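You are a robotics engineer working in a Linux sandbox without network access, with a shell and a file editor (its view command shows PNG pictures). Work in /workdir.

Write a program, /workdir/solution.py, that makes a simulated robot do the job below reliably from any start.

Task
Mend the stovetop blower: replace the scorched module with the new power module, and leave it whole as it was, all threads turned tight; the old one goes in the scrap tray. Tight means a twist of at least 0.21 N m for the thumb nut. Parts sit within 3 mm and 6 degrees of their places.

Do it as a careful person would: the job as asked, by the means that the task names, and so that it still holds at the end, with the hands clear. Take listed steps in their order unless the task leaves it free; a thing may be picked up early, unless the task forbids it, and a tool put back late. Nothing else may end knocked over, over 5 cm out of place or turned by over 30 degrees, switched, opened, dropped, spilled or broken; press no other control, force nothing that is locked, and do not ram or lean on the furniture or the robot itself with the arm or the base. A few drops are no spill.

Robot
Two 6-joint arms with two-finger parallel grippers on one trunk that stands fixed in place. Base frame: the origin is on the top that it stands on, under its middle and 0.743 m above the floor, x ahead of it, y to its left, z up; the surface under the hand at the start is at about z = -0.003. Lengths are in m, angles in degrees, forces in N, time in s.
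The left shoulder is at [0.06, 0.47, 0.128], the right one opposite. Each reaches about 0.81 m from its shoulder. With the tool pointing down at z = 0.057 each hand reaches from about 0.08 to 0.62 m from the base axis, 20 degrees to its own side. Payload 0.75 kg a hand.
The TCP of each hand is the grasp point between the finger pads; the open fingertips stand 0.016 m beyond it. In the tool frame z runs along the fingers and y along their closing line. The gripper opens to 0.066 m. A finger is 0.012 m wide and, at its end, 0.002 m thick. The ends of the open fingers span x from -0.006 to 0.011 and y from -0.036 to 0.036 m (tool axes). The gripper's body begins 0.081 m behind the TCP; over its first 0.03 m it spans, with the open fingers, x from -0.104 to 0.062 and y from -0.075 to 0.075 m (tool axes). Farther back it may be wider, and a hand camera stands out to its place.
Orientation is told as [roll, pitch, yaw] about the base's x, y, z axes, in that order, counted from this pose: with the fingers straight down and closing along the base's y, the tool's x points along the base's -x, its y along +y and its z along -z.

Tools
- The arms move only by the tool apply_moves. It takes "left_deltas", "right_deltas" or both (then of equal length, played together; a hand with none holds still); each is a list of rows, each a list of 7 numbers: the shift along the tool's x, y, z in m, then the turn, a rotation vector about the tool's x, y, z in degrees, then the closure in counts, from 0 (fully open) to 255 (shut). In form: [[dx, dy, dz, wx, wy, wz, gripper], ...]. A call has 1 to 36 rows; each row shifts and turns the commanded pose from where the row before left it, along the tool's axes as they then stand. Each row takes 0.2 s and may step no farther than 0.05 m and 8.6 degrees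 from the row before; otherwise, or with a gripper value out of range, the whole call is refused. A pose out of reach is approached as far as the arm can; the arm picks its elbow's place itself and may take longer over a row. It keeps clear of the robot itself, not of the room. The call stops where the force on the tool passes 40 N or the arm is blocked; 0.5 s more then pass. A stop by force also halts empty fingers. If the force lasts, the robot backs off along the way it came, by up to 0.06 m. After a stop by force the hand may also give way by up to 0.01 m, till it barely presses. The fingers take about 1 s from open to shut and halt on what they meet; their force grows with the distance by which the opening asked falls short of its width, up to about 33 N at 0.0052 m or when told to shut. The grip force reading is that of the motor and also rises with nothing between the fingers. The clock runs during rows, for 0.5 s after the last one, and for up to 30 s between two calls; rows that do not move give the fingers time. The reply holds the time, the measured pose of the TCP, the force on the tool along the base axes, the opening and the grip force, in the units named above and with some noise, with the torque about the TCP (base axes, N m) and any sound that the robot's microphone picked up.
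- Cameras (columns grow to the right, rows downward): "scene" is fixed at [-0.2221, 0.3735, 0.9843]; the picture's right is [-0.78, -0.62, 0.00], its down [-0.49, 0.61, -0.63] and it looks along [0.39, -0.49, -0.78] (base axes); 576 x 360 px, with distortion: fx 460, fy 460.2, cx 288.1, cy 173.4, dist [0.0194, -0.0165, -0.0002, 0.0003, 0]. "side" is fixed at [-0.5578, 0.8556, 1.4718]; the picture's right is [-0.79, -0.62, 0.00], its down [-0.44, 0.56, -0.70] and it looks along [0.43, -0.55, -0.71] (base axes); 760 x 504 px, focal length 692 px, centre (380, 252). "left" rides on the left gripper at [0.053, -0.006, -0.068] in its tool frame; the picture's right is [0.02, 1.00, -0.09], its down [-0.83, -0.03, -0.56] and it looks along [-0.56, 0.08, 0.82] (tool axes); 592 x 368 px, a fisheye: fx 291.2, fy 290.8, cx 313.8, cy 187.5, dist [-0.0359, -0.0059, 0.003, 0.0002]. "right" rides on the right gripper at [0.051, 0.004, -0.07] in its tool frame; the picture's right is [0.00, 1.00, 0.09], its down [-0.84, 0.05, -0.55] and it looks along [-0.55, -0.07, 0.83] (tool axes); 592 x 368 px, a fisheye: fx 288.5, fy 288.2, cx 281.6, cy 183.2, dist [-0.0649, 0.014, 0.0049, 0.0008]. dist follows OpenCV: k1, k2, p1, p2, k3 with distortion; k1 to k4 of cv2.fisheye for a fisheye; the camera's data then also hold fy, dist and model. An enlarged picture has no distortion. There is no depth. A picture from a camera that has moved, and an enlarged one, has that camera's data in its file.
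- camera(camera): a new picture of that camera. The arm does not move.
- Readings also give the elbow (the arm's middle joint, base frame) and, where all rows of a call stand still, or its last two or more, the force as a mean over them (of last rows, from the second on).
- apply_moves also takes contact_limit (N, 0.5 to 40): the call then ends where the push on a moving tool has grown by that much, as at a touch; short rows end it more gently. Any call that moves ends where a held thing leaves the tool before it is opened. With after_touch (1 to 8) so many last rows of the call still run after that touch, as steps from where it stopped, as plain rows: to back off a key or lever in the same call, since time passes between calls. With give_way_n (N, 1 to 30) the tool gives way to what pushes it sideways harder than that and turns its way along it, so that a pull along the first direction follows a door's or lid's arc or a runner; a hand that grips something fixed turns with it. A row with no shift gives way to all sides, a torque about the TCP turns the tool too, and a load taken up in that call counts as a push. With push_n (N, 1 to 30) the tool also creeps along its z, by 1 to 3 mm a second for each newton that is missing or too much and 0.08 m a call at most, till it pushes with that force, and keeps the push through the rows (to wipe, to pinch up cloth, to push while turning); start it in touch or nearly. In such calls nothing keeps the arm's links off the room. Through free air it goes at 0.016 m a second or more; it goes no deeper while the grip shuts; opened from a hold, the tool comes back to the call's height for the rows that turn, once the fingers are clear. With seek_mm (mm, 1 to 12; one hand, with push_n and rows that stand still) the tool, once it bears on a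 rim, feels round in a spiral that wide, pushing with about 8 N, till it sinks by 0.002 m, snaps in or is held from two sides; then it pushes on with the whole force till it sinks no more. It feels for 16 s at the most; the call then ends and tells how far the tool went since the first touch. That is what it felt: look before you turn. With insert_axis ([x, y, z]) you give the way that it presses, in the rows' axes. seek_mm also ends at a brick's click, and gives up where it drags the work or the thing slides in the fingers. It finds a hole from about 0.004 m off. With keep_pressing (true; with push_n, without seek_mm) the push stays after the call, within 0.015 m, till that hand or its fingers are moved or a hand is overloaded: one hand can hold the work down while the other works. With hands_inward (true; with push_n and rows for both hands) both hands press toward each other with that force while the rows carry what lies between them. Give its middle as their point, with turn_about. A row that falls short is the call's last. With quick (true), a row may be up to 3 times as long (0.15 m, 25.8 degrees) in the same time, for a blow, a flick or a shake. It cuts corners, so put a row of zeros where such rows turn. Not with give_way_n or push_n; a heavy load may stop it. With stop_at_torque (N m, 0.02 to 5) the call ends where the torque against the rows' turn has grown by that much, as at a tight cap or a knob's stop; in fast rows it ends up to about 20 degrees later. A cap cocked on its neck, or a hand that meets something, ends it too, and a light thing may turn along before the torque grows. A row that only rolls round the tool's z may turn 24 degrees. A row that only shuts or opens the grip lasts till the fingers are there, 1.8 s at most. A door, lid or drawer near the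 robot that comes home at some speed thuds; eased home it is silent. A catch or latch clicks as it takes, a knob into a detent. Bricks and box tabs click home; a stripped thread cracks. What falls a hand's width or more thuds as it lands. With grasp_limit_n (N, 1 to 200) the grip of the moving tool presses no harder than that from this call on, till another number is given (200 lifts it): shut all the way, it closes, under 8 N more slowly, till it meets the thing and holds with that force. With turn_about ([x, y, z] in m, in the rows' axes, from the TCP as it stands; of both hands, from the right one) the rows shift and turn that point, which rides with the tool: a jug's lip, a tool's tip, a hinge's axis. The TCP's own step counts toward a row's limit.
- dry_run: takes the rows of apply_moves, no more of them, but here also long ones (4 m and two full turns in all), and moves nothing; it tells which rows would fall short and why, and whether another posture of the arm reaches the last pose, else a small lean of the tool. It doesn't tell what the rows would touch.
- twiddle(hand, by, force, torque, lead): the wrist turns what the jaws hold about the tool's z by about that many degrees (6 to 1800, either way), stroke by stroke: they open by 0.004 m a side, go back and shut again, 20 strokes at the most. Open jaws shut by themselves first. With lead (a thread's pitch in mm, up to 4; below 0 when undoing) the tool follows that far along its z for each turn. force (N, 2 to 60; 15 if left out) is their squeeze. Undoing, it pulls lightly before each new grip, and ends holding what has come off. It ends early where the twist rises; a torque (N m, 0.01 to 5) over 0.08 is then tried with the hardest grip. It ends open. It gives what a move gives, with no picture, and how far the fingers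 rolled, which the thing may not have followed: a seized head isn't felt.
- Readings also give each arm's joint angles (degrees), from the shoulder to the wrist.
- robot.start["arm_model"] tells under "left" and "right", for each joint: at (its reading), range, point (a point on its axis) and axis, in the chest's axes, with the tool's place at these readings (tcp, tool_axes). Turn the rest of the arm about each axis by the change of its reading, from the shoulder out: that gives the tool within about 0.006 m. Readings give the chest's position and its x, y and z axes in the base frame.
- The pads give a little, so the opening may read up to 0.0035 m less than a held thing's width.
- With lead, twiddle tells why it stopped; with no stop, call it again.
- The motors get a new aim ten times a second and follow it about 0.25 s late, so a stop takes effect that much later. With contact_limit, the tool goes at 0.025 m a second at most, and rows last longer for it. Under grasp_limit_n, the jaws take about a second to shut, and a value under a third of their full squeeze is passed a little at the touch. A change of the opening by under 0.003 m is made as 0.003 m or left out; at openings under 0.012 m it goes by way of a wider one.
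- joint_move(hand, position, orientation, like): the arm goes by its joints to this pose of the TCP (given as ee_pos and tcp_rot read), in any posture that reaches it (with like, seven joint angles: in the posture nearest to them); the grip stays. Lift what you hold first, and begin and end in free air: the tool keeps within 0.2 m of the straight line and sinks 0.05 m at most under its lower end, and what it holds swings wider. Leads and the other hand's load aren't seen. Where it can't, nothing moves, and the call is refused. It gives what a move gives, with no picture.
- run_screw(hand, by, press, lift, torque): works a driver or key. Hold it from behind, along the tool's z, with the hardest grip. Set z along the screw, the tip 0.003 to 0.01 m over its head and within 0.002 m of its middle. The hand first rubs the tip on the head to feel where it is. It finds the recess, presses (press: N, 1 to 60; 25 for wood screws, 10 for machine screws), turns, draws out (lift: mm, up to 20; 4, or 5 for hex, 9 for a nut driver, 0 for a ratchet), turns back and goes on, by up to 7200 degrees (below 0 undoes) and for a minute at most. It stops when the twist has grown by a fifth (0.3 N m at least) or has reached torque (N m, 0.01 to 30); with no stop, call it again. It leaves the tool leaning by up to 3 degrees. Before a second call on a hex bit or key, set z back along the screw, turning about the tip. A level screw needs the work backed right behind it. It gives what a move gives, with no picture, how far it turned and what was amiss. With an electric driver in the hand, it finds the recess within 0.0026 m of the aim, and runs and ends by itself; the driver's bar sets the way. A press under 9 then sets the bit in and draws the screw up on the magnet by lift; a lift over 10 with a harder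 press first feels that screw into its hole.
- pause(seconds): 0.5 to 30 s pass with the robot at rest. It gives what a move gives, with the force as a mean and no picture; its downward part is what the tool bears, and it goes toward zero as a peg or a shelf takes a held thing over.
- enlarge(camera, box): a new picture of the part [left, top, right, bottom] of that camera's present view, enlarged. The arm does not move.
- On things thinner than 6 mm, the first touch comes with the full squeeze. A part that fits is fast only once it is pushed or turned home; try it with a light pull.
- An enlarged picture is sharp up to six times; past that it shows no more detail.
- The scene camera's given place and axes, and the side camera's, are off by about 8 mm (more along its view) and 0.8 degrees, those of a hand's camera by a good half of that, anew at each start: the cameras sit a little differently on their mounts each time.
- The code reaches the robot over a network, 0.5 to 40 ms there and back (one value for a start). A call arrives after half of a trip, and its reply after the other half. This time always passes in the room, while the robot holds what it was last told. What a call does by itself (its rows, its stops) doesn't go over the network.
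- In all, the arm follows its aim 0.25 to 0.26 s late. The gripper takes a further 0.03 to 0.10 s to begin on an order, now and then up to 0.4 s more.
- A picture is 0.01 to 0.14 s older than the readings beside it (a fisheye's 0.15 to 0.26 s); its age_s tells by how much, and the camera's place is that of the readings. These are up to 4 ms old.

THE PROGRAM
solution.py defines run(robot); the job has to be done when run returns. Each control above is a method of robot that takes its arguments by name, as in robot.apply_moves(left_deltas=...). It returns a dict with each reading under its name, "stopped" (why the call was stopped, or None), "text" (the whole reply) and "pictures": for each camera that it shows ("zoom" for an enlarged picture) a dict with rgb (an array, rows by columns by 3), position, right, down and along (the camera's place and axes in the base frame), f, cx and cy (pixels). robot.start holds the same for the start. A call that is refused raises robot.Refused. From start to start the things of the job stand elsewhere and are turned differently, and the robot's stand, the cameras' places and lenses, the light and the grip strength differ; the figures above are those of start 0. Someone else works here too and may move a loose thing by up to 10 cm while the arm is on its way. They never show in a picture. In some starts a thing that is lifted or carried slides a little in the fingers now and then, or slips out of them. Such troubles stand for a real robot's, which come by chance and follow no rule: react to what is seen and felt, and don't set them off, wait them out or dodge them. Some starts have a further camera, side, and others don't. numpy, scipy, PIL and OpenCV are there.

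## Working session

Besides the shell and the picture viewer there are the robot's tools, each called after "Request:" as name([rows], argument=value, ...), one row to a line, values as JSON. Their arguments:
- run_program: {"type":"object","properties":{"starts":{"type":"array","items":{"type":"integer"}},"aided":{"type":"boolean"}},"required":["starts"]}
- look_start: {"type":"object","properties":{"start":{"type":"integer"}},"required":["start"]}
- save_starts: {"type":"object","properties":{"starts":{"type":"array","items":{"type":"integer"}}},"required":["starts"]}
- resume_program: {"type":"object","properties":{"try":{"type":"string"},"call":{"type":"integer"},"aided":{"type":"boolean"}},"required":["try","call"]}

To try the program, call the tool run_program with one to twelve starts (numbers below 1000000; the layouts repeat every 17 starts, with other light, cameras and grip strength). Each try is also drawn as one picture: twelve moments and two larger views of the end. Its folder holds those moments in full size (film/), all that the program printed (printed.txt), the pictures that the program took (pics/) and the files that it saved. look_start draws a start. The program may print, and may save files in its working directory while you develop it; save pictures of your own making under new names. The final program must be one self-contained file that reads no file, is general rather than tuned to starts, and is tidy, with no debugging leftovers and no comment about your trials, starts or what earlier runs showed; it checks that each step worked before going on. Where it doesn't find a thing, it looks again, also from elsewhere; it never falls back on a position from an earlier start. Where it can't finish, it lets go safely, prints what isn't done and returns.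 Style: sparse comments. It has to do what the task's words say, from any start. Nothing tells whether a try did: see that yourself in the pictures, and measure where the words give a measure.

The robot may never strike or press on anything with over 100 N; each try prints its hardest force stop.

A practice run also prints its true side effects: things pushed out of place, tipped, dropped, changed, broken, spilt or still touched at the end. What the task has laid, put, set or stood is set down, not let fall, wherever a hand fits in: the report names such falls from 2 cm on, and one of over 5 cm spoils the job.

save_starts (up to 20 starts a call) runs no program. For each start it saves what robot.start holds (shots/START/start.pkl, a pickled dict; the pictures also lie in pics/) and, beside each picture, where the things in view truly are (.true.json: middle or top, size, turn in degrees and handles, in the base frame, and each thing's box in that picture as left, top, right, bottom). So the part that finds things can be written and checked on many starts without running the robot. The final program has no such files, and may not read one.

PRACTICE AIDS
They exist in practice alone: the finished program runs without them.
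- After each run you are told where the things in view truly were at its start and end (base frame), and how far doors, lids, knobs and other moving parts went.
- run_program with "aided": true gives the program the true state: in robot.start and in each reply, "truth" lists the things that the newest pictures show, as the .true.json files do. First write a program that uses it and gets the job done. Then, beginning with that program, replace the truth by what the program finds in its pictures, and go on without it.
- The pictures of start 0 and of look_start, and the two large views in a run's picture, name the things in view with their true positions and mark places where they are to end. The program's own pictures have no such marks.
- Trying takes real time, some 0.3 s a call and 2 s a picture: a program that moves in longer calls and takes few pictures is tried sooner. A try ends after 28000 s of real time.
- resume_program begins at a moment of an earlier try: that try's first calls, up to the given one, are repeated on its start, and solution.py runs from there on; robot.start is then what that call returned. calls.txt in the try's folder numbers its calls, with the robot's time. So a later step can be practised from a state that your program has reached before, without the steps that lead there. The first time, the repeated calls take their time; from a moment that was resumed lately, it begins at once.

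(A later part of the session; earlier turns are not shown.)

```bash
cd /workdir && cat dev/parts/8_work.py
```

```text
# ---------------------------------------------------------------- handling

# where the fingertips go (mm), the hand's turns, the width (mm), the squeeze (N) and the weight (kg)
Grip = namedtuple("Grip", "point spins width squeeze load")
GRIP = {"nut": Grip((0, 0, 3.2), range(0, 360, 30), 25, 15, 0),
        "bracket": Grip((0, -4, 17), (270, 90), 28, 200, 0.15),
        "sink": Grip((0, 0, 19), (0, 180), 50, 200, 0.15),
        "copper": Grip((0, 0, 2), (0, 180), 40, 200, 0.3),
        "module": Grip((0, 0, 5.5), (0, 90, 180, 270), 40, 25, 0)}
PITCH, THREAD = MM, 6.5 * MM
LEEWAY = np.array([2.5 * MM, 2.5 * MM, 4 * MM, 5, 5, 5])
SPIRAL = [(0, 0), (0, 0), (1, 0), (-1, 0), (0, 1), (0, -1), (1.3, 1.3), (-1.3, -1.3), (1.3, -1.3), (-1.3, 1.3)]


def width(bench, thing):
    return GRIP[thing.kind].width * bench.scale * MM


def opening(bench, thing):
    return min(OPEN, width(bench, thing) + (0.009 if thing.kind == "nut" and thing.carrier else 0.018))


def back(thing):
    return shift(z=-0.036 if thing.kind == "nut" else -0.055)


def holds(arm, thing):
    return abs(arm.gap - width(arm.bench, thing)) < 4.5 * MM and arm.closure == 255


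def grips(bench, thing):
    """Tool poses in the thing's frame, each with a cost for leaning or for a blade before the camera."""
    point = np.array(GRIP[thing.kind].point) * bench.scale * MM
    for lean, spin in itertools.product((0, 8, -8, 16, -16, 25, -25), GRIP[thing.kind].spins):
        blinded = (thing.kind, spin) == ("bracket", 90)
        grip = pose(point + [0, 0, 4 * MM * blinded]) @ turn(z=spin) @ DOWN @ turn(y=lean) @ inverse(PAD)
        if PALM.at(grip).clearance([thing.shape], AMPLE) > 2 * MM:
            yield (0.3 * abs(lean) + 7 * blinded) * MM, grip


def seats(bench, thing):
    yaws = range(0, 360, SYMMETRY[thing.kind]) if thing.kind in ("nut", "module") else [0]
    return [bench.foot.here() @ thing.seat @ turn(z=yaw) for yaw in yaws]


def stud_top(bench):
    return bench.foot.here()[2, 3] + STUD_TOP * bench.scale * MM


def on_blower(bench, T):
    return length(T[:2, 3] - bench.foot.here()[:2, 3]) < 0.06 and T[2, 3] > bench.table + 0.05


def lift(bench, T):
    """How far a thing at T has to rise to be free."""
    return stud_top(bench) - T[2, 3] + 0.018 if on_blower(bench, T) else 0.04


def parking(arms, thing):
    """Free places on the table that these arms can reach, the handiest first."""
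    bench, cell = arms[0].bench, 0.004
    free = np.ones((400, 400), "u1")
    free[:187] = 0
    kept = [other.body() for other in bench.things if other.kind in ("foot", "tray", "module") and other is not thing]
    kept += [other.shape.at(other.berth) for other in bench.things if other.berth is not None and other is not thing]
    for bodies, margin in ((bench.bodies([thing]), 1), (kept, 9)):
        for _, corners in Shape.union(bodies).solids:
            outline = cv2.convexHull((corners[:, 1::-1] / cell + 200).astype("i4"))
            cv2.polylines(cv2.fillConvexPoly(free, outline, 0), [outline], True, 0, margin)
    distance = cv2.distanceTransform(free, cv2.DIST_L2, 5) * cell
    spots = np.mgrid[0:0.47:0.02, -0.36:0.37:0.02].reshape(2, -1).T
    reach = np.array([length(spots - arm.shoulder[:2]) for arm in arms])
    effort = 0.3 * length(spots - bench.foot.here()[:2, 3]) + (abs(reach - 0.33).max(0) - 0.07).clip(0)
    effort += 1.5 * cv2.dilate(distance, np.ones((25, 25)))[tuple((spots / cell + 200).astype(int).T)]
    effort += 0 if thing.berth is None else 10 * length(spots - thing.berth[:2, 3])
    rest, places = lying(bench, thing), []
    for yaw in range(0, 360, 15 if thing.kind in ("sink", "copper") else 30):
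        prints = spots[:, None] + apply(turn(z=yaw) @ rest, thing.shape.edges[::5, :3])[:, :2]
        space = distance[tuple((prints / cell + 200).astype(int).T)].min(0)
        cost = effort + np.maximum(8 * (0.03 - space), 2 * (space - 0.03))
        usable = (space > 0.014) & ((reach > 0.19) & (reach < 0.59)).all(0)
        places += [(cost[k], shift(*spots[k]) @ turn(z=yaw) @ rest) for k in np.flatnonzero(usable)]
    return [T for _, T in sorted(places, key=lambda place: place[0])[:1200]]


def room_at(arm, thing, T, grip, obstacles):
    tool = T @ grip
    if not arm.reaches(tool @ back(thing), raised(tool, lift(arm.bench, T))):
        return -1
    room = arm.room(tool, opening(arm.bench, thing), obstacles)
    return room if room <= 0 else arm.room(tool @ back(thing), opening(arm.bench, thing), obstacles, room)


def best_place(arm, thing, grip, places):
    obstacles, best = arm.obstacles([thing]), (-1, None)
    for T in places:
        best = best_of([best, (room_at(arm, thing, T, grip, obstacles), T)])
        if best[0] >= AMPLE - MM:
            break
    return best


def best_grip(arm, thing, places):
    """The merit and the grip that leaves the hand most room, both here and at one of the places."""
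    obstacles, best = arm.obstacles([thing]), (0, None)
    for cost, grip in grips(arm.bench, thing):
        room = room_at(arm, thing, thing.here(), grip, obstacles) if AMPLE - cost > best[0] else -1
        if room - cost > best[0]:
            best = best_of([best, (min(room, best_place(arm, thing, grip, places)[0]) - cost, grip)])
    note("grip", thing.name, best[0] * 1e3)
    return best


def allot(arm, parts):
    """Reserves a place on the table for each part, going back on a choice that leaves no room for the rest."""
    if not parts:
        return True
    part, done = parts[0], False
    places = parking([arm], part)
    for _ in range(8):
        merit, grip = best_grip(arm, part, places)
        if merit < 5 * MM:
            break
        berth = best_place(arm, part, grip, places)[1]
        part.place(berth)
        done = allot(arm, parts[1:])
        part.carrier, part.local, part.berth = arm.bench.foot, part.seat, berth if done else None
        if done:
            break
        places = [T for T in places if length((T - berth)[:2, 3]) > 0.035]
    return done


def approach(arm, thing, choose):
    """Brings the open hand over a thing, following it if it has been moved; gives the grip and the view."""
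    bench = arm.bench
    arm.jaws(opening(bench, thing))
    for _ in range(4):
        grip, expected = choose(), thing.here()
        if grip is None:
            raise Trouble(f"the hand can't get at the {thing.name}")
        arm.travel(expected @ grip @ back(thing))
        view = look(arm, thing)
        if not view:
            search(bench, thing.carrier or thing)
        elif length(offset(expected, thing.here()) * [1, 1, 1, MM, MM, MM]) < 0.008:
            return grip, view
    raise Trouble(f"the {thing.name} doesn't stay in place")


def pick(arm, thing, places):
    grip, _ = approach(arm, thing, lambda: best_grip(arm, thing, places)[1])
    arm.align(PAD, thing.here() @ grip @ PAD, 0, MM)
    arm.jaws(0, GRIP[thing.kind].squeeze)
    note("closed", thing.name, (arm.gap - width(arm.bench, thing)) * 1e3, offset(thing.here() @ grip, arm.here()) * [1e3, 1e3, 1e3, 1, 1, 1])
    take_up(arm, thing)


def take_up(arm, thing):
    if not holds(arm, thing):
        raise Trouble(f"the fingers missed the {thing.name}")
    thing.place(thing.here(), arm)
    arm.load = GRIP[thing.kind].load
    arm.move(raised(arm.here(), lift(arm.bench, thing.here())), 0.004, free=False)
    check_load(arm, thing)


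def check_load(arm, thing):
    """Makes sure that the thing is still held, and measures how it sits in the fingers."""
    if not holds(arm, thing):
        raise Trouble(f"the {thing.name} has slipped out")
    look(arm, thing, 0.012)


def let_go(arm, thing):
    arm.jaws(opening(arm.bench, thing))
    arm.load = 0
    arm.move(arm.here() @ back(thing), 0.008)


def lower(arm, thing, T):
    arm.move(raised(T, 4 * MM) @ inverse(thing.local), 0.004, free=False)
    arm.touch_down((thing.here() - T)[2, 3])


def bring(arm, thing, places):
    """Holds a thing over one of the places, which it gives."""
    room, T = best_place(arm, thing, inverse(thing.local), places)
    if room <= 0:
        raise Trouble(f"there is no room to put the {thing.name} down")
    arm.travel(raised(T, lift(arm.bench, T)) @ inverse(thing.local))
    check_load(arm, thing)
    return T


def set_down(arm, thing, places):
    if thing.carrier is not arm:
        pick(arm, thing, places)
    lower(arm, thing, bring(arm, thing, places))
    thing.place(thing.here())
    thing.berth = None
    let_go(arm, thing)
    if not look(arm, thing):
        search(arm.bench, thing)


def can_carry(arm, thing, places):
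    bench = arm.bench
    if not places or arm is not bench.main and any(on_blower(bench, T) and arm.span(T) > REACH
                                                   for T in (thing.here(), places[0])):
        return False
    if thing.carrier in bench.arms:
        return thing.carrier is arm and best_place(arm, thing, inverse(thing.local), places)[0] > 0
    return best_grip(arm, thing, places)[0] > 4 * MM


def porter(bench, thing, places):
    """The arm that takes a thing to one of the places, after a stop on the table if neither can as it lies."""
    taker = bench.arm_for(places[0])
    for arm in sorted(bench.arms, key=lambda arm: max(arm.span(thing.here()), arm.span(places[0]))):
        if can_carry(arm, thing, places):
            return arm
    for giver in (taker.partner, taker):
        stops = parking([giver, taker], thing)
        if can_carry(giver, thing, stops):
            set_down(giver, thing, stops)
            break
    return taker


def sight_blower(arm, thing):
    """Measures the blower past the held part, for which the long parts have to step aside."""
    foot, start = arm.bench.foot, arm.here()
    if thing.kind in ("copper", "sink"):
        sides = [pose(y * foot.here()[:3, 1]) @ start for y in (-0.06, 0.06)]
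        arm.travel(max(sides, key=lambda T: arm.room(T, arm.gap, arm.obstacles()) - 0.01 * arm.span(T)))
    if not look(arm, foot):
        search(arm.bench, foot)
        raise Trouble("the blower has moved")
    if thing.kind in ("copper", "sink"):
        bring(arm, thing, seats(arm.bench, thing))


def thread_on(arm, thing, goal):
    """Feels for the studs with the part's holes."""
    bench = arm.bench
    holes = np.array([[-1, 0, 0], [1, 0, 0]]) * STUD_X * bench.scale * MM * (thing.kind != "nut")
    for x, y in SPIRAL:
        mouth = shift(1.2 * MM * x, 1.2 * MM * y, stud_top(bench) - goal[2, 3]) @ goal
        arm.align(thing.local, mouth, 3 * MM, 0.5 * MM, 0.004)
        arm.dip(thing.here()[2, 3] - mouth[2, 3] + 5 * MM, free=False)
        check_load(arm, thing)
        depth = stud_top(bench) - apply(thing.here(), holes)[:, 2]
        note("entry", x, y, depth * 1e3, offset(goal, thing.here()) * [1e3, 1e3, 1e3, 1, 1, 1])
        if depth.min() > 2.2 * MM:
            return
        arm.move(raised(arm.here(), depth.max() + 0.012), 0.004, free=False)
        check_load(arm, thing)
    raise Trouble(f"the {thing.name} doesn't go onto the studs")


def mount(arm, thing):
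    bench = arm.bench
    if thing.carrier is not arm:
        pick(arm, thing, seats(bench, thing))
    goal = inverse(bench.foot.here()) @ bring(arm, thing, seats(bench, thing))
    sight_blower(arm, thing)
    goal = bench.foot.here() @ goal
    if thing.kind == "module":
        arm.move(raised(goal, 0.016) @ inverse(thing.local), 0.006)
        check_load(arm, thing)
        arm.align(thing.local, raised(goal, 2 * MM), 3 * MM, 0.35 * MM, 0.004)
    else:
        thread_on(arm, thing, goal)
    if thing.kind in ("module", "nut"):
        arm.touch_down((thing.here() - goal)[2, 3] - THREAD * (thing.kind == "nut"))
    else:
        lower(arm, thing, goal)
    note("mounted", thing.name, offset(goal, thing.here()) * [1e3, 1e3, 1e3, 1, 1, 1])
    rise = thing.here()[2, 3] - goal[2, 3] if thing.kind == "nut" else 0
    thing.carrier, thing.local = bench.foot, raised(thing.seat, rise)
    let_go(arm, thing)
    check_seat(arm, thing)


def check_seat(arm, thing):
    bench = arm.bench
    view = look(arm, thing)
    if not view:
        raise Trouble("the blower has moved")
    miss = misfit(bench, view, thing)
    if thing.kind != "nut" and (abs(miss) > LEEWAY).any():
        thing.local = nudge(thing.seat, miss)
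        raise Trouble(f"the {thing.name} isn't home in its seat")


# ---------------------------------------------------------------- the thumb nuts

PRESS, TIGHT, WRIST_STIFFNESS = 6 * MM, 0.42, 0.225


class Spanner:
    """Open fingers astride a nut, which turn it in strokes that stay clear of the motor and the blades."""

    def __init__(self, arm, nut):
        self.arm, self.nut, self.bench = arm, nut, arm.bench
        self.wide = opening(self.bench, nut)
        nut.local = raised(nut.seat, nut.local[2, 3] - nut.seat[2, 3])
        grip, view = approach(arm, nut, self.choose)
        self.pad = nut.local @ grip @ PAD
        self.rise = self.measure(view)
        arm.move(self.bench.foot.here() @ self.pad @ inverse(PAD) @ shift(z=-0.025))
        self.centre()

    def choose(self):
        """The grip in the middle of the longest free stroke."""
        arm, obstacles = self.arm, self.arm.obstacles([self.nut])
        tips = raised(self.bench.foot.here() @ self.nut.seat, 6 * MM)
        tools = [tips @ turn(z=yaw) @ DOWN @ inverse(PAD) for yaw in range(0, 360, 5)]
        room = np.array([arm.room(T, self.wide, obstacles) for T in tools])
        for self.half in range(40, 10, -5):
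            swept = np.array([np.roll(room, k) for k in range(-self.half // 5, self.half // 5 + 1)]).T
            merit, T = best_of([(rooms.min() + 0.02 * rooms.mean(), T) for rooms, T in zip(swept, tools)
                                if arm.reaches(T @ back(self.nut)) and abs(arm.joints(T)[5]) < JOINT_HIGH[5] - self.half])
            if merit > 7.5 * MM:
                note("stroke room", self.half * 2, heading((inverse(self.bench.foot.here()) @ T)[:2, 0]), arm.joints(T))
                return inverse(self.nut.here()) @ T
        return None

    def centre(self, height=0):
        self.axis, self.angle = raised(self.bench.foot.here() @ self.pad, height), 0
        self.arm.align(PAD, self.axis, 0, 0.7 * MM, 0.004)
        self.arm.relax()

    def measure(self, view=None):
        """How far the nut stands above its seat."""
        view = view or look(self.arm, self.nut)
        if not view:
            raise Trouble("the blower has moved")
        self.rise = misfit(self.bench, view, self.nut)[2]
        self.nut.local = raised(self.nut.seat, self.rise)
        return self.rise

    def keep_centred(self):
        miss = offset(self.bench.foot.here() @ self.pad, self.arm.here() @ PAD)
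        note("off centre", miss[:3] * 1e3, self.arm.gap * 1e3)
        if length(miss[:2]) > 2 * MM or abs(miss[2]) > 1.6 * MM:
            self.centre()

    def station(self, angle):
        q = self.arm.dipped(PAD, self.axis @ turn(z=angle))
        return np.r_[self.arm.q[:3], q[3:]]

    def swing(self, angle, step=20):
        """Rows that turn the hand about the nut, clockwise from above, to this angle."""
        angles = np.linspace(self.angle, angle, int(np.ceil(abs(angle - self.angle) / step)) + 1)
        stations, self.angle = [self.station(a) for a in angles], angle
        return self.arm.rows(stations[1:], stations[0]) + self.arm.rest(1)

    def spin(self, angle, firm=False):
        """Turns the nut by about that angle in whole strokes; gives how far it rose."""
        arm, rows, end, before = self.arm, [], np.sign(angle) * self.half, self.rise
        self.keep_centred()
        for _ in range(np.clip(int(angle / (2 * end)), 1, 5)):
            rows += self.swing(-end) + arm.jaw_rows(0, 1 + firm)
            rows += self.swing(end, 6 if firm else 20) + arm.jaw_rows(self.wide)
        arm.squeeze = 200 if firm else 15
        arm.play(rows)
        return self.measure() - before

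    def comes_off(self):
        """Tries the nut with a light pull, and keeps hold of it if it is free."""
        arm, rise = self.arm, self.rise
        self.centre(rise - 3.5 * MM)
        arm.jaws(0, GRIP["nut"].squeeze)
        start = arm.here()
        arm.dip(-5 * MM, free=False)
        pulled = (arm.here() - start)[2, 3]
        self.nut.local = raised(self.nut.seat, rise + pulled / 2)
        if self.measure() > rise + max(0.6 * pulled, 1.5 * MM):
            return True
        arm.dip(pulled, free=False)
        arm.jaws(self.wide)
        self.measure()
        return False

    def wring(self):
        """One stroke with the full grip, bearing down so that the blower stays put; gives the greatest twist."""
        arm, peak = self.arm, 0
        self.keep_centred()
        arm.squeeze = 200
        arm.play(self.swing(-self.half) + arm.jaw_rows(0, 3))
        arm.dip(PRESS, free=False)
        while peak < TIGHT and self.angle < self.half:
            arm.play(self.swing(min(self.half, self.angle + (14 if peak < 0.2 else 4)), 6))
            twist = (WRIST_STIFFNESS * (arm.aim - arm.q)[5] + arm.twist) / 2
            note("step", self.angle, (arm.aim - arm.q)[5], arm.twist * 10, arm.gap * 1e3, (arm.here() @ PAD - self.axis)[:3, 3] * 1e3)
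            if twist < peak - 0.12 and peak > 0.3:
                break
            peak = max(peak, twist)
        arm.relax()
        arm.jaws(self.wide)
        self.measure()
        return peak


def undo(arm, nut):
    spanner, rising = Spanner(arm, nut), False
    for _ in range(40):
        if rising:
            rising = spanner.spin(-250) + spanner.spin(-100) > 0.3 * PITCH
        elif spanner.rise > 4 * MM and spanner.comes_off():
            return take_up(arm, nut)
        else:
            spanner.spin(-100, firm=True)
            rising = True
    raise Trouble(f"the {nut.name} doesn't come loose")


def do_up(arm, nut):
    spanner = Spanner(arm, nut)
    for _ in range(35):
        if spanner.rise > 1.5 * MM:
            spanner.spin(min(400, (spanner.rise - 1.2 * MM) / PITCH * 360))
        elif spanner.wring() > TIGHT - 0.04:
            return let_go(arm, nut)
    raise Trouble(f"the {nut.name} doesn't come tight")
```

```bash
cd /workdir && cat dev/parts/9_job.py dev/parts/2_models.py dev/debug.py
```

```text
# ---------------------------------------------------------------- the job

def take_off(bench, thing):
    if thing.carrier is None:
        return
    arm = thing.carrier if thing.carrier in bench.arms else bench.arm_for(thing.here())
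    if thing.kind == "nut" and thing.carrier is bench.foot:
        undo(arm, thing)
    sink = bench.named("heat sink")
    pile = [sink.here() @ shift(z=sink.shape.high[2]) @ turn(z=yaw) for yaw in (0, 180)]
    set_down(arm, thing, pile if thing.kind == "copper" and can_carry(arm, thing, pile) else parking([arm], thing))


def scrap(bench, thing):
    tray = bench.tray
    if thing.carrier not in bench.arms and not confirm(bench, tray, tray.here()):
        search(bench, tray)
    places = [raised(tray.here(), 4 * MM) @ turn(z=yaw) for yaw in range(0, 360, 90)]
    set_down(porter(bench, thing, places), thing, places)


def put_on(bench, thing):
    mount(porter(bench, thing, seats(bench, thing)), thing)


def tighten(bench, nut):
    do_up(bench.arm_for(nut.here()), nut)


def finish(bench, foot):
    for arm in bench.arms:
        arm.go_home()


def recover(bench):
    """Gets the hands into free air after a mishap, and finds what they have lost."""
    for arm in bench.arms:
        lost = [thing for thing in bench.carried_by(arm) if not holds(arm, thing)]
        for thing in lost:
            thing.place(shift(*thing.here()[:2, 3]) @ lying(bench, thing))
        held = bench.carried_by(arm)
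        if arm.away and not held:
            arm.load = 0
            arm.jaws(np.clip(arm.gap + 0.009 * (arm.closure == 255), 0.03, OPEN))
        if arm.away and arm.here()[2, 3] < 0.2:
            arm.move(raised(arm.here(), max(0.01, lift(bench, (held or [arm])[0].here()))), 0.006, free=False)
        for thing in lost:
            search(bench, thing)


class Job:
    def __init__(self, robot):
        self.bench = Bench(robot)
        self.mishaps = (Trouble, robot.Refused)
        self.steps = [(self.survey, None)]

    def survey(self, bench, _):
        for arm in bench.arms:
            arm.jump(arm.joints(arm.home))
        views = scan(bench)
        T = find_blower(bench, views)
        bench.foot = bench.add("blower", "foot")
        bench.foot.place(T)
        bench.add("bracket", "bracket", carrier=bench.foot)
        bench.fixtures.append(spot_leaflet(views, bench.table, bench.bodies()))
        note("leaflet", bench.fixtures[-1].corners[:, :2].mean(0) * 1e3)
        bench.main = bench.arm_for(shift(y=-0.02) @ T)
        T, bench.scale = tune(bench.main, False)
        note("tuned", T[:3, 3] * 1e3, heading(T[:2, 0]), bench.scale * 100)
        bench.things, bench.table = [], T[2, 3]
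        bench.foot = foot = bench.add("blower", "foot")
        foot.place(T)
        old = bench.add("scorched module", "module", carrier=foot, colour="dark")
        stack = [bench.add(name, kind, carrier=foot)
                 for name, kind in (("copper plate", "copper"), ("heat sink", "sink"), ("motor bracket", "bracket"))]
        new = bench.add("power module", "module", colour="white")
        bench.tray = bench.add("scrap tray", "tray", colour="red")
        with contextlib.suppress(Trouble):
            tune(bench.main.partner, True)
        for thing in (new, bench.tray):
            search(bench, thing, views)
        allot(bench.main, stack[:0:-1])
        nuts = [bench.add(name, "nut", carrier=foot, colour="brass", x=x)
                for name, x in (("first nut", -STUD_X), ("second nut", STUD_X))]
        self.steps += [(take_off, part) for part in nuts + stack[::-1]] + [(scrap, old)]
        self.steps += [(put_on, part) for part in (new, *stack)]
        self.steps += [(action, nut) for nut in nuts[::-1] for action in (put_on, tighten)] + [(finish, foot)]

    def perform(self, action, thing):
        for _ in range(3):
            try:
                return action(self.bench, thing)
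            except self.mishaps as mishap:
                print(f"Trying again: {mishap}")
                note("AGAIN", mishap)
                recover(self.bench)
        action(self.bench, thing)


def run(robot):
    job = Job(robot)
    while job.steps:
        job.perform(*job.steps.pop(0))
# ---------------------------------------------------------------- the parts, in mm at scale 1

STUD_X, STUD_TOP = 50, 156.5
SEAT = {"foot": 0, "module": 78, "copper": 90, "sink": 98, "bracket": 136, "nut": 143}
SHAFT = shift(z=24.5) @ turn(x=90)
BLADE = ((9, 4), (25, 11), (48, 16), (65, 12), (71.5, 4))


def seat(kind, scale, x=0):
    return shift(x * scale * MM, 0, SEAT[kind] * scale * MM)


def bores(z):
    return [(x, 0, z, 3.2) for x in (-STUD_X, STUD_X)]


def propeller(angle):
    blade = np.array([(r, side * w, t) for r, w in BLADE for side in (-1, 1) for t in (-1, 1)])
    blades = [apply(shift(z=37) @ turn(z=angle + 90 * k) @ turn(x=20), blade) for k in range(4)]
    return [apply(SHAFT, solid) for solid in blades + [drum(0, 0, 11, (30, 53.5), 16)]]


def model(kind, scale, angle=0.0):
    studs = (-STUD_X, STUD_X)
    if kind == "foot":
        rims = [block((-24, 24), (s * 21, s * 24), (78, 80.5)) for s in (-1, 1)]
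        solids = [block((-62, 62), (-42, 42), (0, 7.5)), block((-62, 62), (-26, 26), (70, 78))]
        solids += rims + [apply(turn(z=90), rim) for rim in rims]
        solids += [np.vstack([drum(x, 0, 2.5, (78, STUD_TOP - 0.6), 16), drum(x, 0, 1.9, [STUD_TOP], 16)]) for x in studs]
        return Shape.build(solids, (), scale)
    if kind == "module":
        return Shape.build([block((-20, 20), (-20, 20), (0, 12))], (), scale, 1.5)
    if kind == "copper":
        return Shape.build([block((-60, 60), (-20, 20), (0, 8))], bores(8), scale)
    if kind == "sink":
        fins = [block((x - 1.1, x + 1.1), (-25, 25), (5, 38)) for x in np.linspace(-36, 36, 9)]
        tubes = [drum(x, 0, 8, (5, 38)) for x in studs]
        return Shape.build([block((-62, 62), (-25, 25), (0, 5))] + fins + tubes, bores(38), scale, 4)
    if kind == "bracket":
        solids = [block((-60, 60), (-15, 15), (0, 7)), apply(SHAFT, drum(0, 0, 14.2, (-16, 26)))]
        return Shape.build(solids + propeller(angle), bores(7), scale)
    if kind == "nut":
        return Shape.build([drum(0, 0, 12.8, (5, 15), 36), drum(0, 0, 7, (0, 5))], [(0, 0, 15, 3)], scale)
    walls = [block((-62, 62), (s * 44.5, s * 47.5), (4, 24)) for s in (-1, 1)]
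    walls += [block((s * 59, s * 62), (-47.5, 47.5), (4, 24)) for s in (-1, 1)]
    return Shape.build(walls + [block((-62, 62), (-47.5, 47.5), (0, 4))], spacing=5)


FINGER = Shape.build([np.vstack([block((-2.6, 7.8), (0, 1.5), [16.8]), block((-20, 21), (6, 26), [-36]),
                                 block((-27, 27), (8.5, 28), (-55, -72))])], spacing=4)
PALM = Shape.build([block((-20, 20), (-30, 30), (-58, -78)), block((-22, 22), (-75, 75), (-78, -102)),
                    block((40, 64), (-17, 17), (-68, -125)), block((-108, 40), (-23, 23), (-90, -140)),
                    block((-35, 35), (-35, 35), (-100, -230))], spacing=8)
PAD = shift(2.6 * MM, 0, 16.8 * MM)
SLEEVE = Shape.build([drum(0, 0, 42, (-30, 330), 8)], spacing=15)
POLE = Shape.build([np.vstack([drum(0, 0, 58, (-10, 25), 12), drum(0, 0, 36, [125], 12)]),
                    np.vstack([drum(0, 0, 24, (0, 110), 8), drum(-200, 0, 24, (0, 600), 8)])], spacing=10)
BASES = [Shape.build([block((-90, 190), (y - 110, y + 110), (-10, 25)), drum(60, y, 90, (25, 180), 12)], spacing=15)
         for y in (-470, 470)]


def fingers(gap):
    return Shape.union([FINGER.at(np.diag([1, side, 1, 1.0]) @ shift(y=gap / 2)) for side in (-1, 1)])


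# ---- practice harness
import pickle,os,time,traceback,copy,json
np.set_printoptions(suppress=True,linewidth=200,precision=1)
class Rec:
    def __init__(s,r,n): s.r=r;s.n=n;s.start=r.start;s.Refused=r.Refused;s.clock=0
    def __getattr__(s,k):
        def f(**kw):
            s.n+=1;x=getattr(s.r,k)(**kw);s.clock=x.get('clock',s.clock);s.last=x
            ex=[l for l in x['text'].split('\n') if k in('apply_moves','joint_move') and not l.startswith(('clock','left_','right_','chest','left joints','right joints','stops so far'))]
            if ex or x['stopped']: note('!!',x['stopped'],ex)
            return x
        return f
LOG=open('log.txt','w');REC=None;JOB=None;os.makedirs('dbg',exist_ok=True)
def dump(name,extra=None):
    JOB.mishaps=None
    for a in JOB.bench.arms: a.robot=None
    try:
        with open(name,'wb') as f: P(f).dump((JOB,extra))
    finally:
        JOB.mishaps=(Trouble,REC.Refused)
        for a in JOB.bench.arms: a.robot=REC
class P(pickle.Pickler):
    def persistent_id(s,o):
        if (isinstance(o,type) or type(o).__name__=='function') and globals().get(o.__name__) is o: return o.__name__
        if isinstance(o,Shape) and hasattr(o,'key'): return o.key
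class U(pickle.Unpickler):
    def persistent_load(s,k): return globals()[k] if isinstance(k,str) else model(*k)
_model=model
def model(*a):
    m=_model(*a);m.key=a;return m
def _vs(v):
    d=dict(v.__dict__);d.pop('image');d['lens']={k:x for k,x in dict(v.lens).items()};return d
def _vl(v,d):
    v.__dict__.update(d)
View.__getstate__=_vs
def _as(a):
    d=dict(a.__dict__);d['lens']=dict(a.lens,rgb=np.zeros((368,592,0)));return d
Arm.__getstate__=_as
def note(*a,show=None):
    f=lambda x:'%.2f'%x if isinstance(x,(float,np.floating)) else '['+' '.join('%.1f'%v for v in x.ravel())+']' if isinstance(x,np.ndarray) else str(x)
    print(REC.n,*map(f,a),file=LOG,flush=True)
    if show:
        v,shape,covers,T=show;im=(255*(v.image/255).clip(0,1)**0.75).astype('u1')
        if T is not None:
          for u in pixels(v.lens,apply(inverse(v.camera())@T,v.edges(shape,T,covers)[:,:3])): cv2.circle(im,tuple((u*16).round().astype(int).tolist()),12,(0,255,0),-1,cv2.LINE_AA,4)
        cv2.putText(im,' '.join([str(REC.n),*map(f,a[:3])]),(5,22),0,.7,(255,255,0),2);k=f'dbg/{REC.n:04d}_{a[0]}'
        cv2.imwrite(k+'.jpg',im[...,::-1]);dump(k+'.pkl',(v,a[1],T))
_cal=calibrate
def calibrate(arm,views,*a):
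    dump(f'dbg/{REC.n:04d}_calib.pkl',(views,a));return _cal(arm,views,*a)
_scan=scan
def scan(*a):
    V=_scan(*a);dump(f'dbg/{REC.n:04d}_scan.pkl',V);return V
def label(st): return ' '.join(getattr(x,'__name__',getattr(x,'name','')) for x in st)
def run(robot):
    global REC,JOB
    R=os.environ.get('RES') or (open('/workdir/dev/resume.txt').read().strip() if robot.start['clock']>0.5 else '')
    REC=Rec(robot,int(R.split('/')[-1].split('_')[0]) if R else 0)
    if R:
        JOB=U(open(R,'rb')).load()[0]
        for a in JOB.bench.arms: a.robot=REC
    else: JOB=Job(REC)
    t=time.time()
    try:
        while JOB.steps:
            dump(f'dbg/{REC.n:04d}_step.pkl');st=JOB.steps.pop(0);note('=====',label(st),int(REC.clock),int(time.time()-t))
            JOB.perform(*st)
        print('done',REC.n,int(time.time()-t))
    except Exception as e:
        note(traceback.format_exc());print('FAILED at',REC.n,label(st),repr(e))
```

```bash
cd /workdir && cat dev/parts/4_arm.py dev/parts/5_bench.py
```

```text
# ---------------------------------------------------------------- arms

DOWN = turn(y=180)
OPEN = 0.066
SIGHT = np.array([-0.25, 0, 0.97])
UPPER_ARM, FOREARM, WRIST = np.array([0.05955, 0, 0.3]), 0.3, 0.1997
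JOINT_LOW = np.array([-170, -95, 26, -120, 22, -172])
JOINT_HIGH = np.array([170, 66, 168, 120, 122, 172])
# base shift and tilt, joint offsets, camera shift and turn
ERROR_SPREAD = np.r_[[0.012] * 3, 0.3, 0.3, 2.5, 1, 1, 3, 2, 3, [0.006] * 3, [0.5] * 3]


def within_limits(path):
    return all(((q > JOINT_LOW) & (q < JOINT_HIGH)).all() for q in path)


class Kinematics:
    """One arm's geometry in degrees, with the errors that the pictures reveal."""

    def __init__(self, side):
        self.side, self.sign = side, 1 if side == "left" else -1
        self.shoulder = np.array([0.06, 0.47 * self.sign, 0.1281])
        self.errors = np.zeros(len(ERROR_SPREAD))
        self.doubt = 8 * MM

    def elbow(self, q):
        return pose(self.shoulder) @ turn(z=q[0]) @ turn(y=q[1]) @ pose(UPPER_ARM) @ turn(y=q[2])

    def forward(self, q):
        return self.elbow(q) @ shift(z=FOREARM) @ turn(z=q[3]) @ turn(y=q[4]) @ turn(z=q[5]) @ shift(z=WRIST)

    def backward(self, T):
        wrist = T[:3, 3] - T[:3, 2] * WRIST - self.shoulder
        upper, crook = length(UPPER_ARM), np.arctan2(UPPER_ARM[0], UPPER_ARM[2])
        bend = np.arccos(np.clip((wrist @ wrist - upper ** 2 - FOREARM ** 2) / (2 * upper * FOREARM), -1, 1))
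        lift = np.arctan2(length(wrist[:2]), wrist[2]) - np.arctan2(FOREARM * np.sin(bend), upper + FOREARM * np.cos(bend))
        rest = (turn(z=heading(wrist)) @ turn(y=(lift + bend) / DEG)).T @ T
        return np.array([heading(wrist), (lift - crook) / DEG, (bend + crook) / DEG, heading(rest[:2, 2]),
                         np.arccos(np.clip(rest[2, 2], -1, 1)) / DEG, heading([-rest[2, 0], rest[2, 1]])])

    def footing(self, errors):
        return pose(self.shoulder + errors[:3]) @ turn(*errors[3:5]) @ pose(-self.shoulder)

    def tool(self, q, errors=None):
        errors = self.errors if errors is None else errors
        return self.footing(errors) @ self.forward(q + errors[5:11])

    def joints(self, T):
        return self.backward(inverse(self.footing(self.errors)) @ T) - self.errors[5:11]

    def span(self, T):
        return length(T[:2, 3] - self.shoulder[:2])

    def reaches(self, *poses):
        return within_limits(map(self.joints, poses))


class Arm(Kinematics):
    """Drives one arm joint by joint, allowing for how far each joint trails its command."""

    def __init__(self, robot, side):
        super().__init__(side)
        self.robot, self.closure, self.squeeze = robot, 0, 200
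        self.white, self.load = None, 0
        self.lag = np.array([[-0.1, -0.4, -0.4, -0.15, -0.3, -0.1], [0.1, 0.6, -0.05, 0.1, 0.3, 0.15]])
        self.read(robot.start)
        self.command, self.aim = self.forward(self.q), self.q
        self.lens = robot.start["pictures"][side]
        self.mount = inverse(self.command) @ camera_pose(self.lens)

    def read(self, reply):
        rotation = Rotation.from_euler("xyz", reply[self.side + "_tcp_rot"], degrees=True).as_matrix()
        self.q = self.backward(pose(reply[self.side + "_ee_pos"], rotation) @ DOWN)
        self.gap = reply[self.side + "_finger_gap"]
        self.twist = reply[self.side + "_moment"][2]

    def here(self):
        return self.tool(self.q)

    def jump(self, q):
        """A move by the joints, which also sets the commanded pose outright."""
        T = self.forward(q)
        position = T[:3, 3].round(4)
        angles = Rotation.from_matrix((T @ DOWN)[:3, :3]).as_euler("xyz", degrees=True).round(1)
        like = np.insert(q * [-self.sign, 1, 1, -self.sign, 1, -self.sign], 2, 0)
        self.read(self.robot.joint_move(hand=self.side, position=position.tolist(), orientation=angles.tolist(),
                                        like=like.tolist()))
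        self.command = pose(position, Rotation.from_euler("xyz", angles, degrees=True).as_matrix()) @ DOWN
        self.aim = self.backward(self.command)

    def row(self):
        step = offset(np.eye(4), inverse(self.command) @ self.forward(self.aim))
        step = np.r_[step[:3].round(4), step[3:].round(1)]
        self.command = self.command @ nudge(np.eye(4), step)
        return [*step.tolist(), self.closure]

    def lags(self, q):
        """How far each joint trails a rising and a falling command; weight adds to it."""
        upper, fore, hand = np.sin(np.cumsum(q[[1, 2, 4]] + [11, -11, 0]) * DEG) * [0.306, FOREARM, WRIST]
        elbow = fore + 0.35 * hand + self.load * (fore + hand)
        return self.lag + np.outer([1.4, 3], [0, elbow + (1.6 + self.load) * upper, elbow, 0, 0, 0])

    def rows(self, path, start=None):
        last, rows = self.q if start is None else start, []
        for q in path:
            moving = abs(q - last) > 0.1
            self.aim = np.where(moving, q - np.where(q > last, *self.lags(q)), self.aim)
            last = np.where(moving, q, last)
            rows.append(self.row())
        return rows

    def rest(self, count=2):
        return [[0] * 6 + [self.closure]] * count

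    def jaw_rows(self, gap, count=1):
        self.closure = int(np.clip(round(255 * (1 - gap / OPEN)), 0, 255))
        return self.rest(count)

    def play(self, rows):
        for first in range(0, len(rows), 36):
            batch = rows[first:first + 36]
            quick = any(length(row[:3]) > 0.049 or length(row[3:6]) > 8.5 for row in batch)
            reply = self.robot.apply_moves(**{self.side + "_deltas": batch}, grasp_limit_n=self.squeeze, quick=quick)
            self.read(reply)
            if reply["stopped"] or "out of reach" in reply["text"]:
                self.jump(self.q)
                raise Trouble(reply["stopped"] or "a pose was out of reach")

    def jaws(self, gap, squeeze=None):
        self.squeeze = squeeze or self.squeeze
        self.play(self.jaw_rows(gap, 3))

    def follow(self, path, free=True):
        """Goes through these joint angles; in free air it learns the joints' lag from where they end."""
        drift = path[-1] - [self.q, *path][max(0, len(path) - 5)]
        self.play(self.rows(path) + self.rest())
        note("  moved", (self.q - path[-1]) * 10, (self.here() - self.tool(path[-1]))[:3, 3] * 1e3, drift, (self.q - self.aim) * 10)
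        if free:
            news = np.clip(self.q - self.aim - self.lags(self.q), -0.6, 0.6) * [drift > 0.3, drift < -0.3]
            self.lag += 0.7 * news - 0.4 * news.clip(-0.2, 0.2)

    def line(self, start, goal, pace):
        step = offset(start, goal)
        count = int(max(2, np.ceil(length(step[:3]) / pace), np.ceil(length(step[3:]) / 5)))
        return [self.joints(nudge(start, step * k / count)) for k in range(count + 1)]

    def move(self, goal, pace=0.012, free=True):
        self.follow(self.line(self.here(), goal, pace)[1:], free)

    def dipped(self, carried, goal):
        """Joint angles that bring a frame in the hand to goal by the shoulder and the wrist alone."""
        def miss(angles):
            return offset(self.tool(angles) @ carried, goal)[[0, 1, 2, 5]]

        q, used = self.q.copy(), [1, 3, 4, 5]
        for _ in range(4):
            slopes = np.array([miss(q) - miss(q + step) for step in 0.01 * np.eye(6)[used]]).T * 100
            q[used] += np.linalg.solve(slopes, miss(q))
        return q

    def trim(self, carried, goal, tolerance):
        """Small steps stick, so each wrist joint that is off draws back and runs up again."""
        for _ in range(5):
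            q = self.dipped(carried, goal)
            miss = abs(q - self.q) * DEG * [0, 0, 0, 0.22, 0.22, 0.05]
            if length(miss) < tolerance:
                break
            wrong = miss > 0.55 * tolerance
            self.follow([np.where(wrong, q - back, self.q) for back in (0.8, 0.8, 0.8, 0.4, 0, 0)])

    def nod(self, depth):
        return np.array([0, depth / self.span(self.here()) / DEG, 0, 0, 0, 0])

    def align(self, carried, goal, height, tolerance, pace=0.008):
        """Brings a frame in the hand down to that height over goal, the last stretch by the shoulder alone."""
        self.move(self.tool(self.joints(goal @ inverse(carried)) - self.nod(height + 0.011)), pace)
        for above in (height + 5 * MM, height, height):
            if above > 0:
                self.trim(carried, goal, tolerance)
            depth = (self.here() @ carried - goal)[2, 3] - above
            if depth > 1.2 * MM:
                self.dip(depth)

    def dip(self, depth, free=True):
        self.follow([self.q + self.nod(depth * k / 3) for k in (1, 2, 3)], free)

    def touch_down(self, depth):
        """Goes down by about that depth, till something bears the load, then takes the pressure off."""
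        floor, step = self.here()[2, 3] - depth, 5 * MM
        for _ in range(8):
            start = self.here()[2, 3]
            self.dip(step, free=False)
            gone, left = start - self.here()[2, 3], self.here()[2, 3] - floor
            note("touch", gone * 1e3, left * 1e3)
            if left < -3 * MM or gone < 2 * MM and (left < 1.5 * MM or step > 5 * MM):
                break
            step = (9 if gone < 2 * MM else 5) * MM
        self.relax()

    def relax(self):
        self.aim = self.q - self.lags(self.q).mean(0)
        self.play([self.row()] + self.rest(1))

    def glance(self):
        picture = self.robot.camera(camera=self.side)["pictures"][self.side]
        if self.white is None:
            colours = np.asarray(picture["rgb"], "f4")[30:150].reshape(-1, 3) + 1
            bright = colours[colours.mean(1) >= np.median(colours.mean(1))]
            self.white = np.median(bright / bright.mean(1, keepdims=True), axis=0)
        return View(self, picture)

    def zoom(self, centre, radius):
        local = apply(inverse(self.here() @ nudge(self.mount, self.errors[11:])), centre)
        half = np.clip(np.arctan2(max(radius, 0.06), length(local)) * self.lens["f"], 40, 150)
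        size = np.array(self.lens["rgb"].shape[1::-1])
        middle = np.clip(pixels(self.lens, local), half, size - [half, half + 60])
        box = np.r_[middle - half, middle + half].astype(int).tolist()
        return View(self, self.robot.enlarge(camera=self.side, box=box)["pictures"]["zoom"])

    def viewpoint(self, target, height, spin=0, outward=0, sideways=0):
        """A tool pose at about that height from which target is seen clear of the fingers, or None."""
        for more in range(0, 60, 6):
            T = turn(z=heading(target - self.shoulder)) @ turn(sideways, -outward - more) @ turn(z=spin) @ DOWN
            sight = T[:3, :3] @ SIGHT
            T[:3, 3] = target + sight * (height + 0.065 - target[2]) / sight[2] - T[:3, :3] @ self.mount[:3, 3]
            if sight[2] < -0.5 and self.reaches(T):
                return T
        return None


# ---------------------------------------------------------------- the bench and the ways across it

AMPLE, REACH = 0.015, 0.53
JOINT_PACE = np.array([4, 3, 4, 6, 6, 12])
JOINT_LEVER = np.array([0.5, 0.5, 0.45, 0.25, 0.25, 0.12]) * DEG


class Thing:
    """A part, with its pose kept in the frame of the foot or the hand that carries it."""

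    def __init__(self, name, kind, scale, colour=None, x=0):
        self.name, self.kind, self.colour = name, kind, colour
        self.shape = model(kind, scale)
        self.seat = seat(kind, scale, x) if kind in SEAT else None
        self.carrier = self.local = self.berth = None

    def here(self):
        return self.carrier.here() @ self.local if self.carrier else self.local

    def place(self, T, carrier=None):
        self.carrier, self.local = carrier, inverse(carrier.here()) @ T if carrier else T

    def body(self):
        return self.shape.at(self.here())


class Bench:
    """All that is known of the work place."""

    def __init__(self, robot):
        self.arms = [Worker(robot, side, self) for side in ("left", "right")]
        self.arms[0].partner, self.arms[1].partner = self.arms[::-1]
        self.things, self.fixtures = [], [POLE, *BASES]
        self.main = self.foot = self.tray = None
        self.table, self.scale = -0.005, 1.0

    def arm_for(self, T):
        """The main arm if T is within its reach, else the nearer one."""
        return min(self.arms, key=lambda arm: 0 if arm is self.main and arm.span(T) < REACH else arm.span(T))

    def add(self, *details, carrier=None, **more):
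        thing = Thing(*details, self.scale, **more)
        if carrier:
            thing.carrier, thing.local = carrier, thing.seat
        self.things.append(thing)
        return thing

    def named(self, name):
        return next(thing for thing in self.things if thing.name == name)

    def carried_by(self, carrier):
        return [thing for thing in self.things if thing.carrier is carrier]

    def bodies(self, skip=()):
        return self.fixtures + [thing.body() for thing in self.things if thing not in skip and thing.local is not None]


class Worker(Arm):
    """An arm that keeps clear of what stands on the bench."""

    def __init__(self, robot, side, bench):
        super().__init__(robot, side)
        self.bench, self.partner, self.away = bench, None, False
        self.home = shift(0.25, 0.4 * self.sign, 0.36) @ DOWN

    def limbs(self, q):
        return [PALM.at(self.tool(q)), SLEEVE.at(self.footing(self.errors) @ self.elbow(q + self.errors[5:11]))]

    def obstacles(self, skip=()):
        waiting = self.partner.limbs(self.partner.joints(self.partner.home))
        return self.bench.bodies([*skip, *self.bench.carried_by(self)]) + waiting

    def room(self, T, gap, obstacles, limit=AMPLE):
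        """The hand's clearance at a working pose and above it; the fingers may come closer than the rest."""
        if not self.reaches(T):
            return -1
        limit = fingers(gap).at(raised(T, 4 * MM)).clearance(obstacles, limit - 4 * MM) + 4 * MM
        for limb in self.limbs(self.joints(T)):
            limit = limb.clearance(obstacles, min(limit, limb.low[2] - self.bench.table))
        hand = Shape.union([fingers(gap), PALM])
        for height in np.arange(0.03, 0.2, 0.03) if T[2, 3] < 0.06 else ():
            limit = hand.at(raised(T, height)).clearance(obstacles, limit) if limit > 0 else limit
        return limit

    def via(self, T, height=0, inward=0):
        """T lifted to that height, set more upright, and drawn toward home till the arm reaches it."""
        rise = max(0, height - T[2, 3])
        T = nudge(T, np.r_[0, 0, rise, np.cross(T[:3, 2], [0, 0, -1]) / DEG * min(1, rise / 0.25)])
        home = unit((self.home[:3, 3] - T[:3, 3]) * [1, 1, 0])
        return next(filter(self.reaches, (pose(home * (inward + 0.01 * k)) @ T for k in range(20))), T)

    def route(self, goal):
        """A clear way to goal in three legs of joint angles: up, across and down."""
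        def clearance(q):
            shapes = [moving.at(self.tool(q)), *self.limbs(q)]
            return min(shape.clearance(obstacles, min(0.05, shape.low[2] - self.bench.table)) for shape in shapes)

        def clear(a, b, margin):
            span, gone = length((b - a) * JOINT_LEVER), 0
            while gone < span:
                q = a + (b - a) * gone / span
                free = clearance(q)
                if free < min(margin, *(np.minimum(slack, 0.6 * slack) + 0.08 * length((q - ends) * JOINT_LEVER))):
                    return False
                gone += max(0.7 * free, 0.006)
            return True

        moving = Shape.union([fingers(self.gap)] + [thing.shape.at(thing.local) for thing in self.bench.carried_by(self)])
        obstacles = self.obstacles()
        choices = np.array([(12, 12, 12), (2, 12, 2), (2, 2, 2), (-3, 12, -3), (-3, 2, -3)]) * MM + 2 * self.doubt
        start, ends = self.here(), np.array([self.q, self.joints(goal)])
        slack = np.array([clearance(q) - MM for q in ends])
        if not self.reaches(goal) or slack[1] < 0:
            raise Trouble("the hand doesn't fit where it has to go")
        for margins, inward, height in itertools.product(choices, (0, 0.06, 0.15), (0, 0.14, 0.2, 0.25, 0.3, 0.34, 0.39)):
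            up, over = self.via(start, height, inward), self.via(goal, height, inward)
            legs = [self.line(start, up, 0.06), [self.joints(up), self.joints(over)], self.line(over, goal, 0.06)]
            smooth = all(abs(np.diff(legs[k], axis=0)).max() < 40 and within_limits(legs[k][1:-1]) for k in (0, 2))
            smooth = smooth and within_limits(legs[1])
            if smooth and all(clear(a, b, margins[k]) for k in (1, 0, 2) for a, b in zip(legs[k], legs[k][1:])):
                return legs
        raise Trouble("there is no clear way for the arm")

    def go_home(self):
        if self.away:
            self.travel(self.home)
            self.away = False

    def travel(self, goal):
        self.partner.go_home()
        self.away, path = True, [self.q]
        for leg in self.route(goal):
            rows = (abs(np.diff(leg, axis=0)) / JOINT_PACE).max() * (len(leg) - 1)
            if rows > 0.03:
                shares = (1 - np.cos(np.linspace(0, np.pi, int(rows) + 4)[1:])) / 2
                path += list(np.transpose([np.interp(shares, np.linspace(0, 1, len(leg)), j) for j in np.transpose(leg)]))
        self.follow(path)

    def overlook(self, target, height, spin=0, outward=0, sideways=0):
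        """Takes the camera to where it sees target; tells whether there is such a place."""
        obstacles, margin = self.obstacles(), 0.015 + 3 * self.doubt
        for higher in (0, 0.03, 0.06, 0.1, 0.15, 0.2):
            T = self.viewpoint(target, height + higher, spin, outward, sideways)
            if T is not None and self.room(T, OPEN, obstacles, 2 * margin) > margin:
                self.travel(T)
                return True
        return False
```

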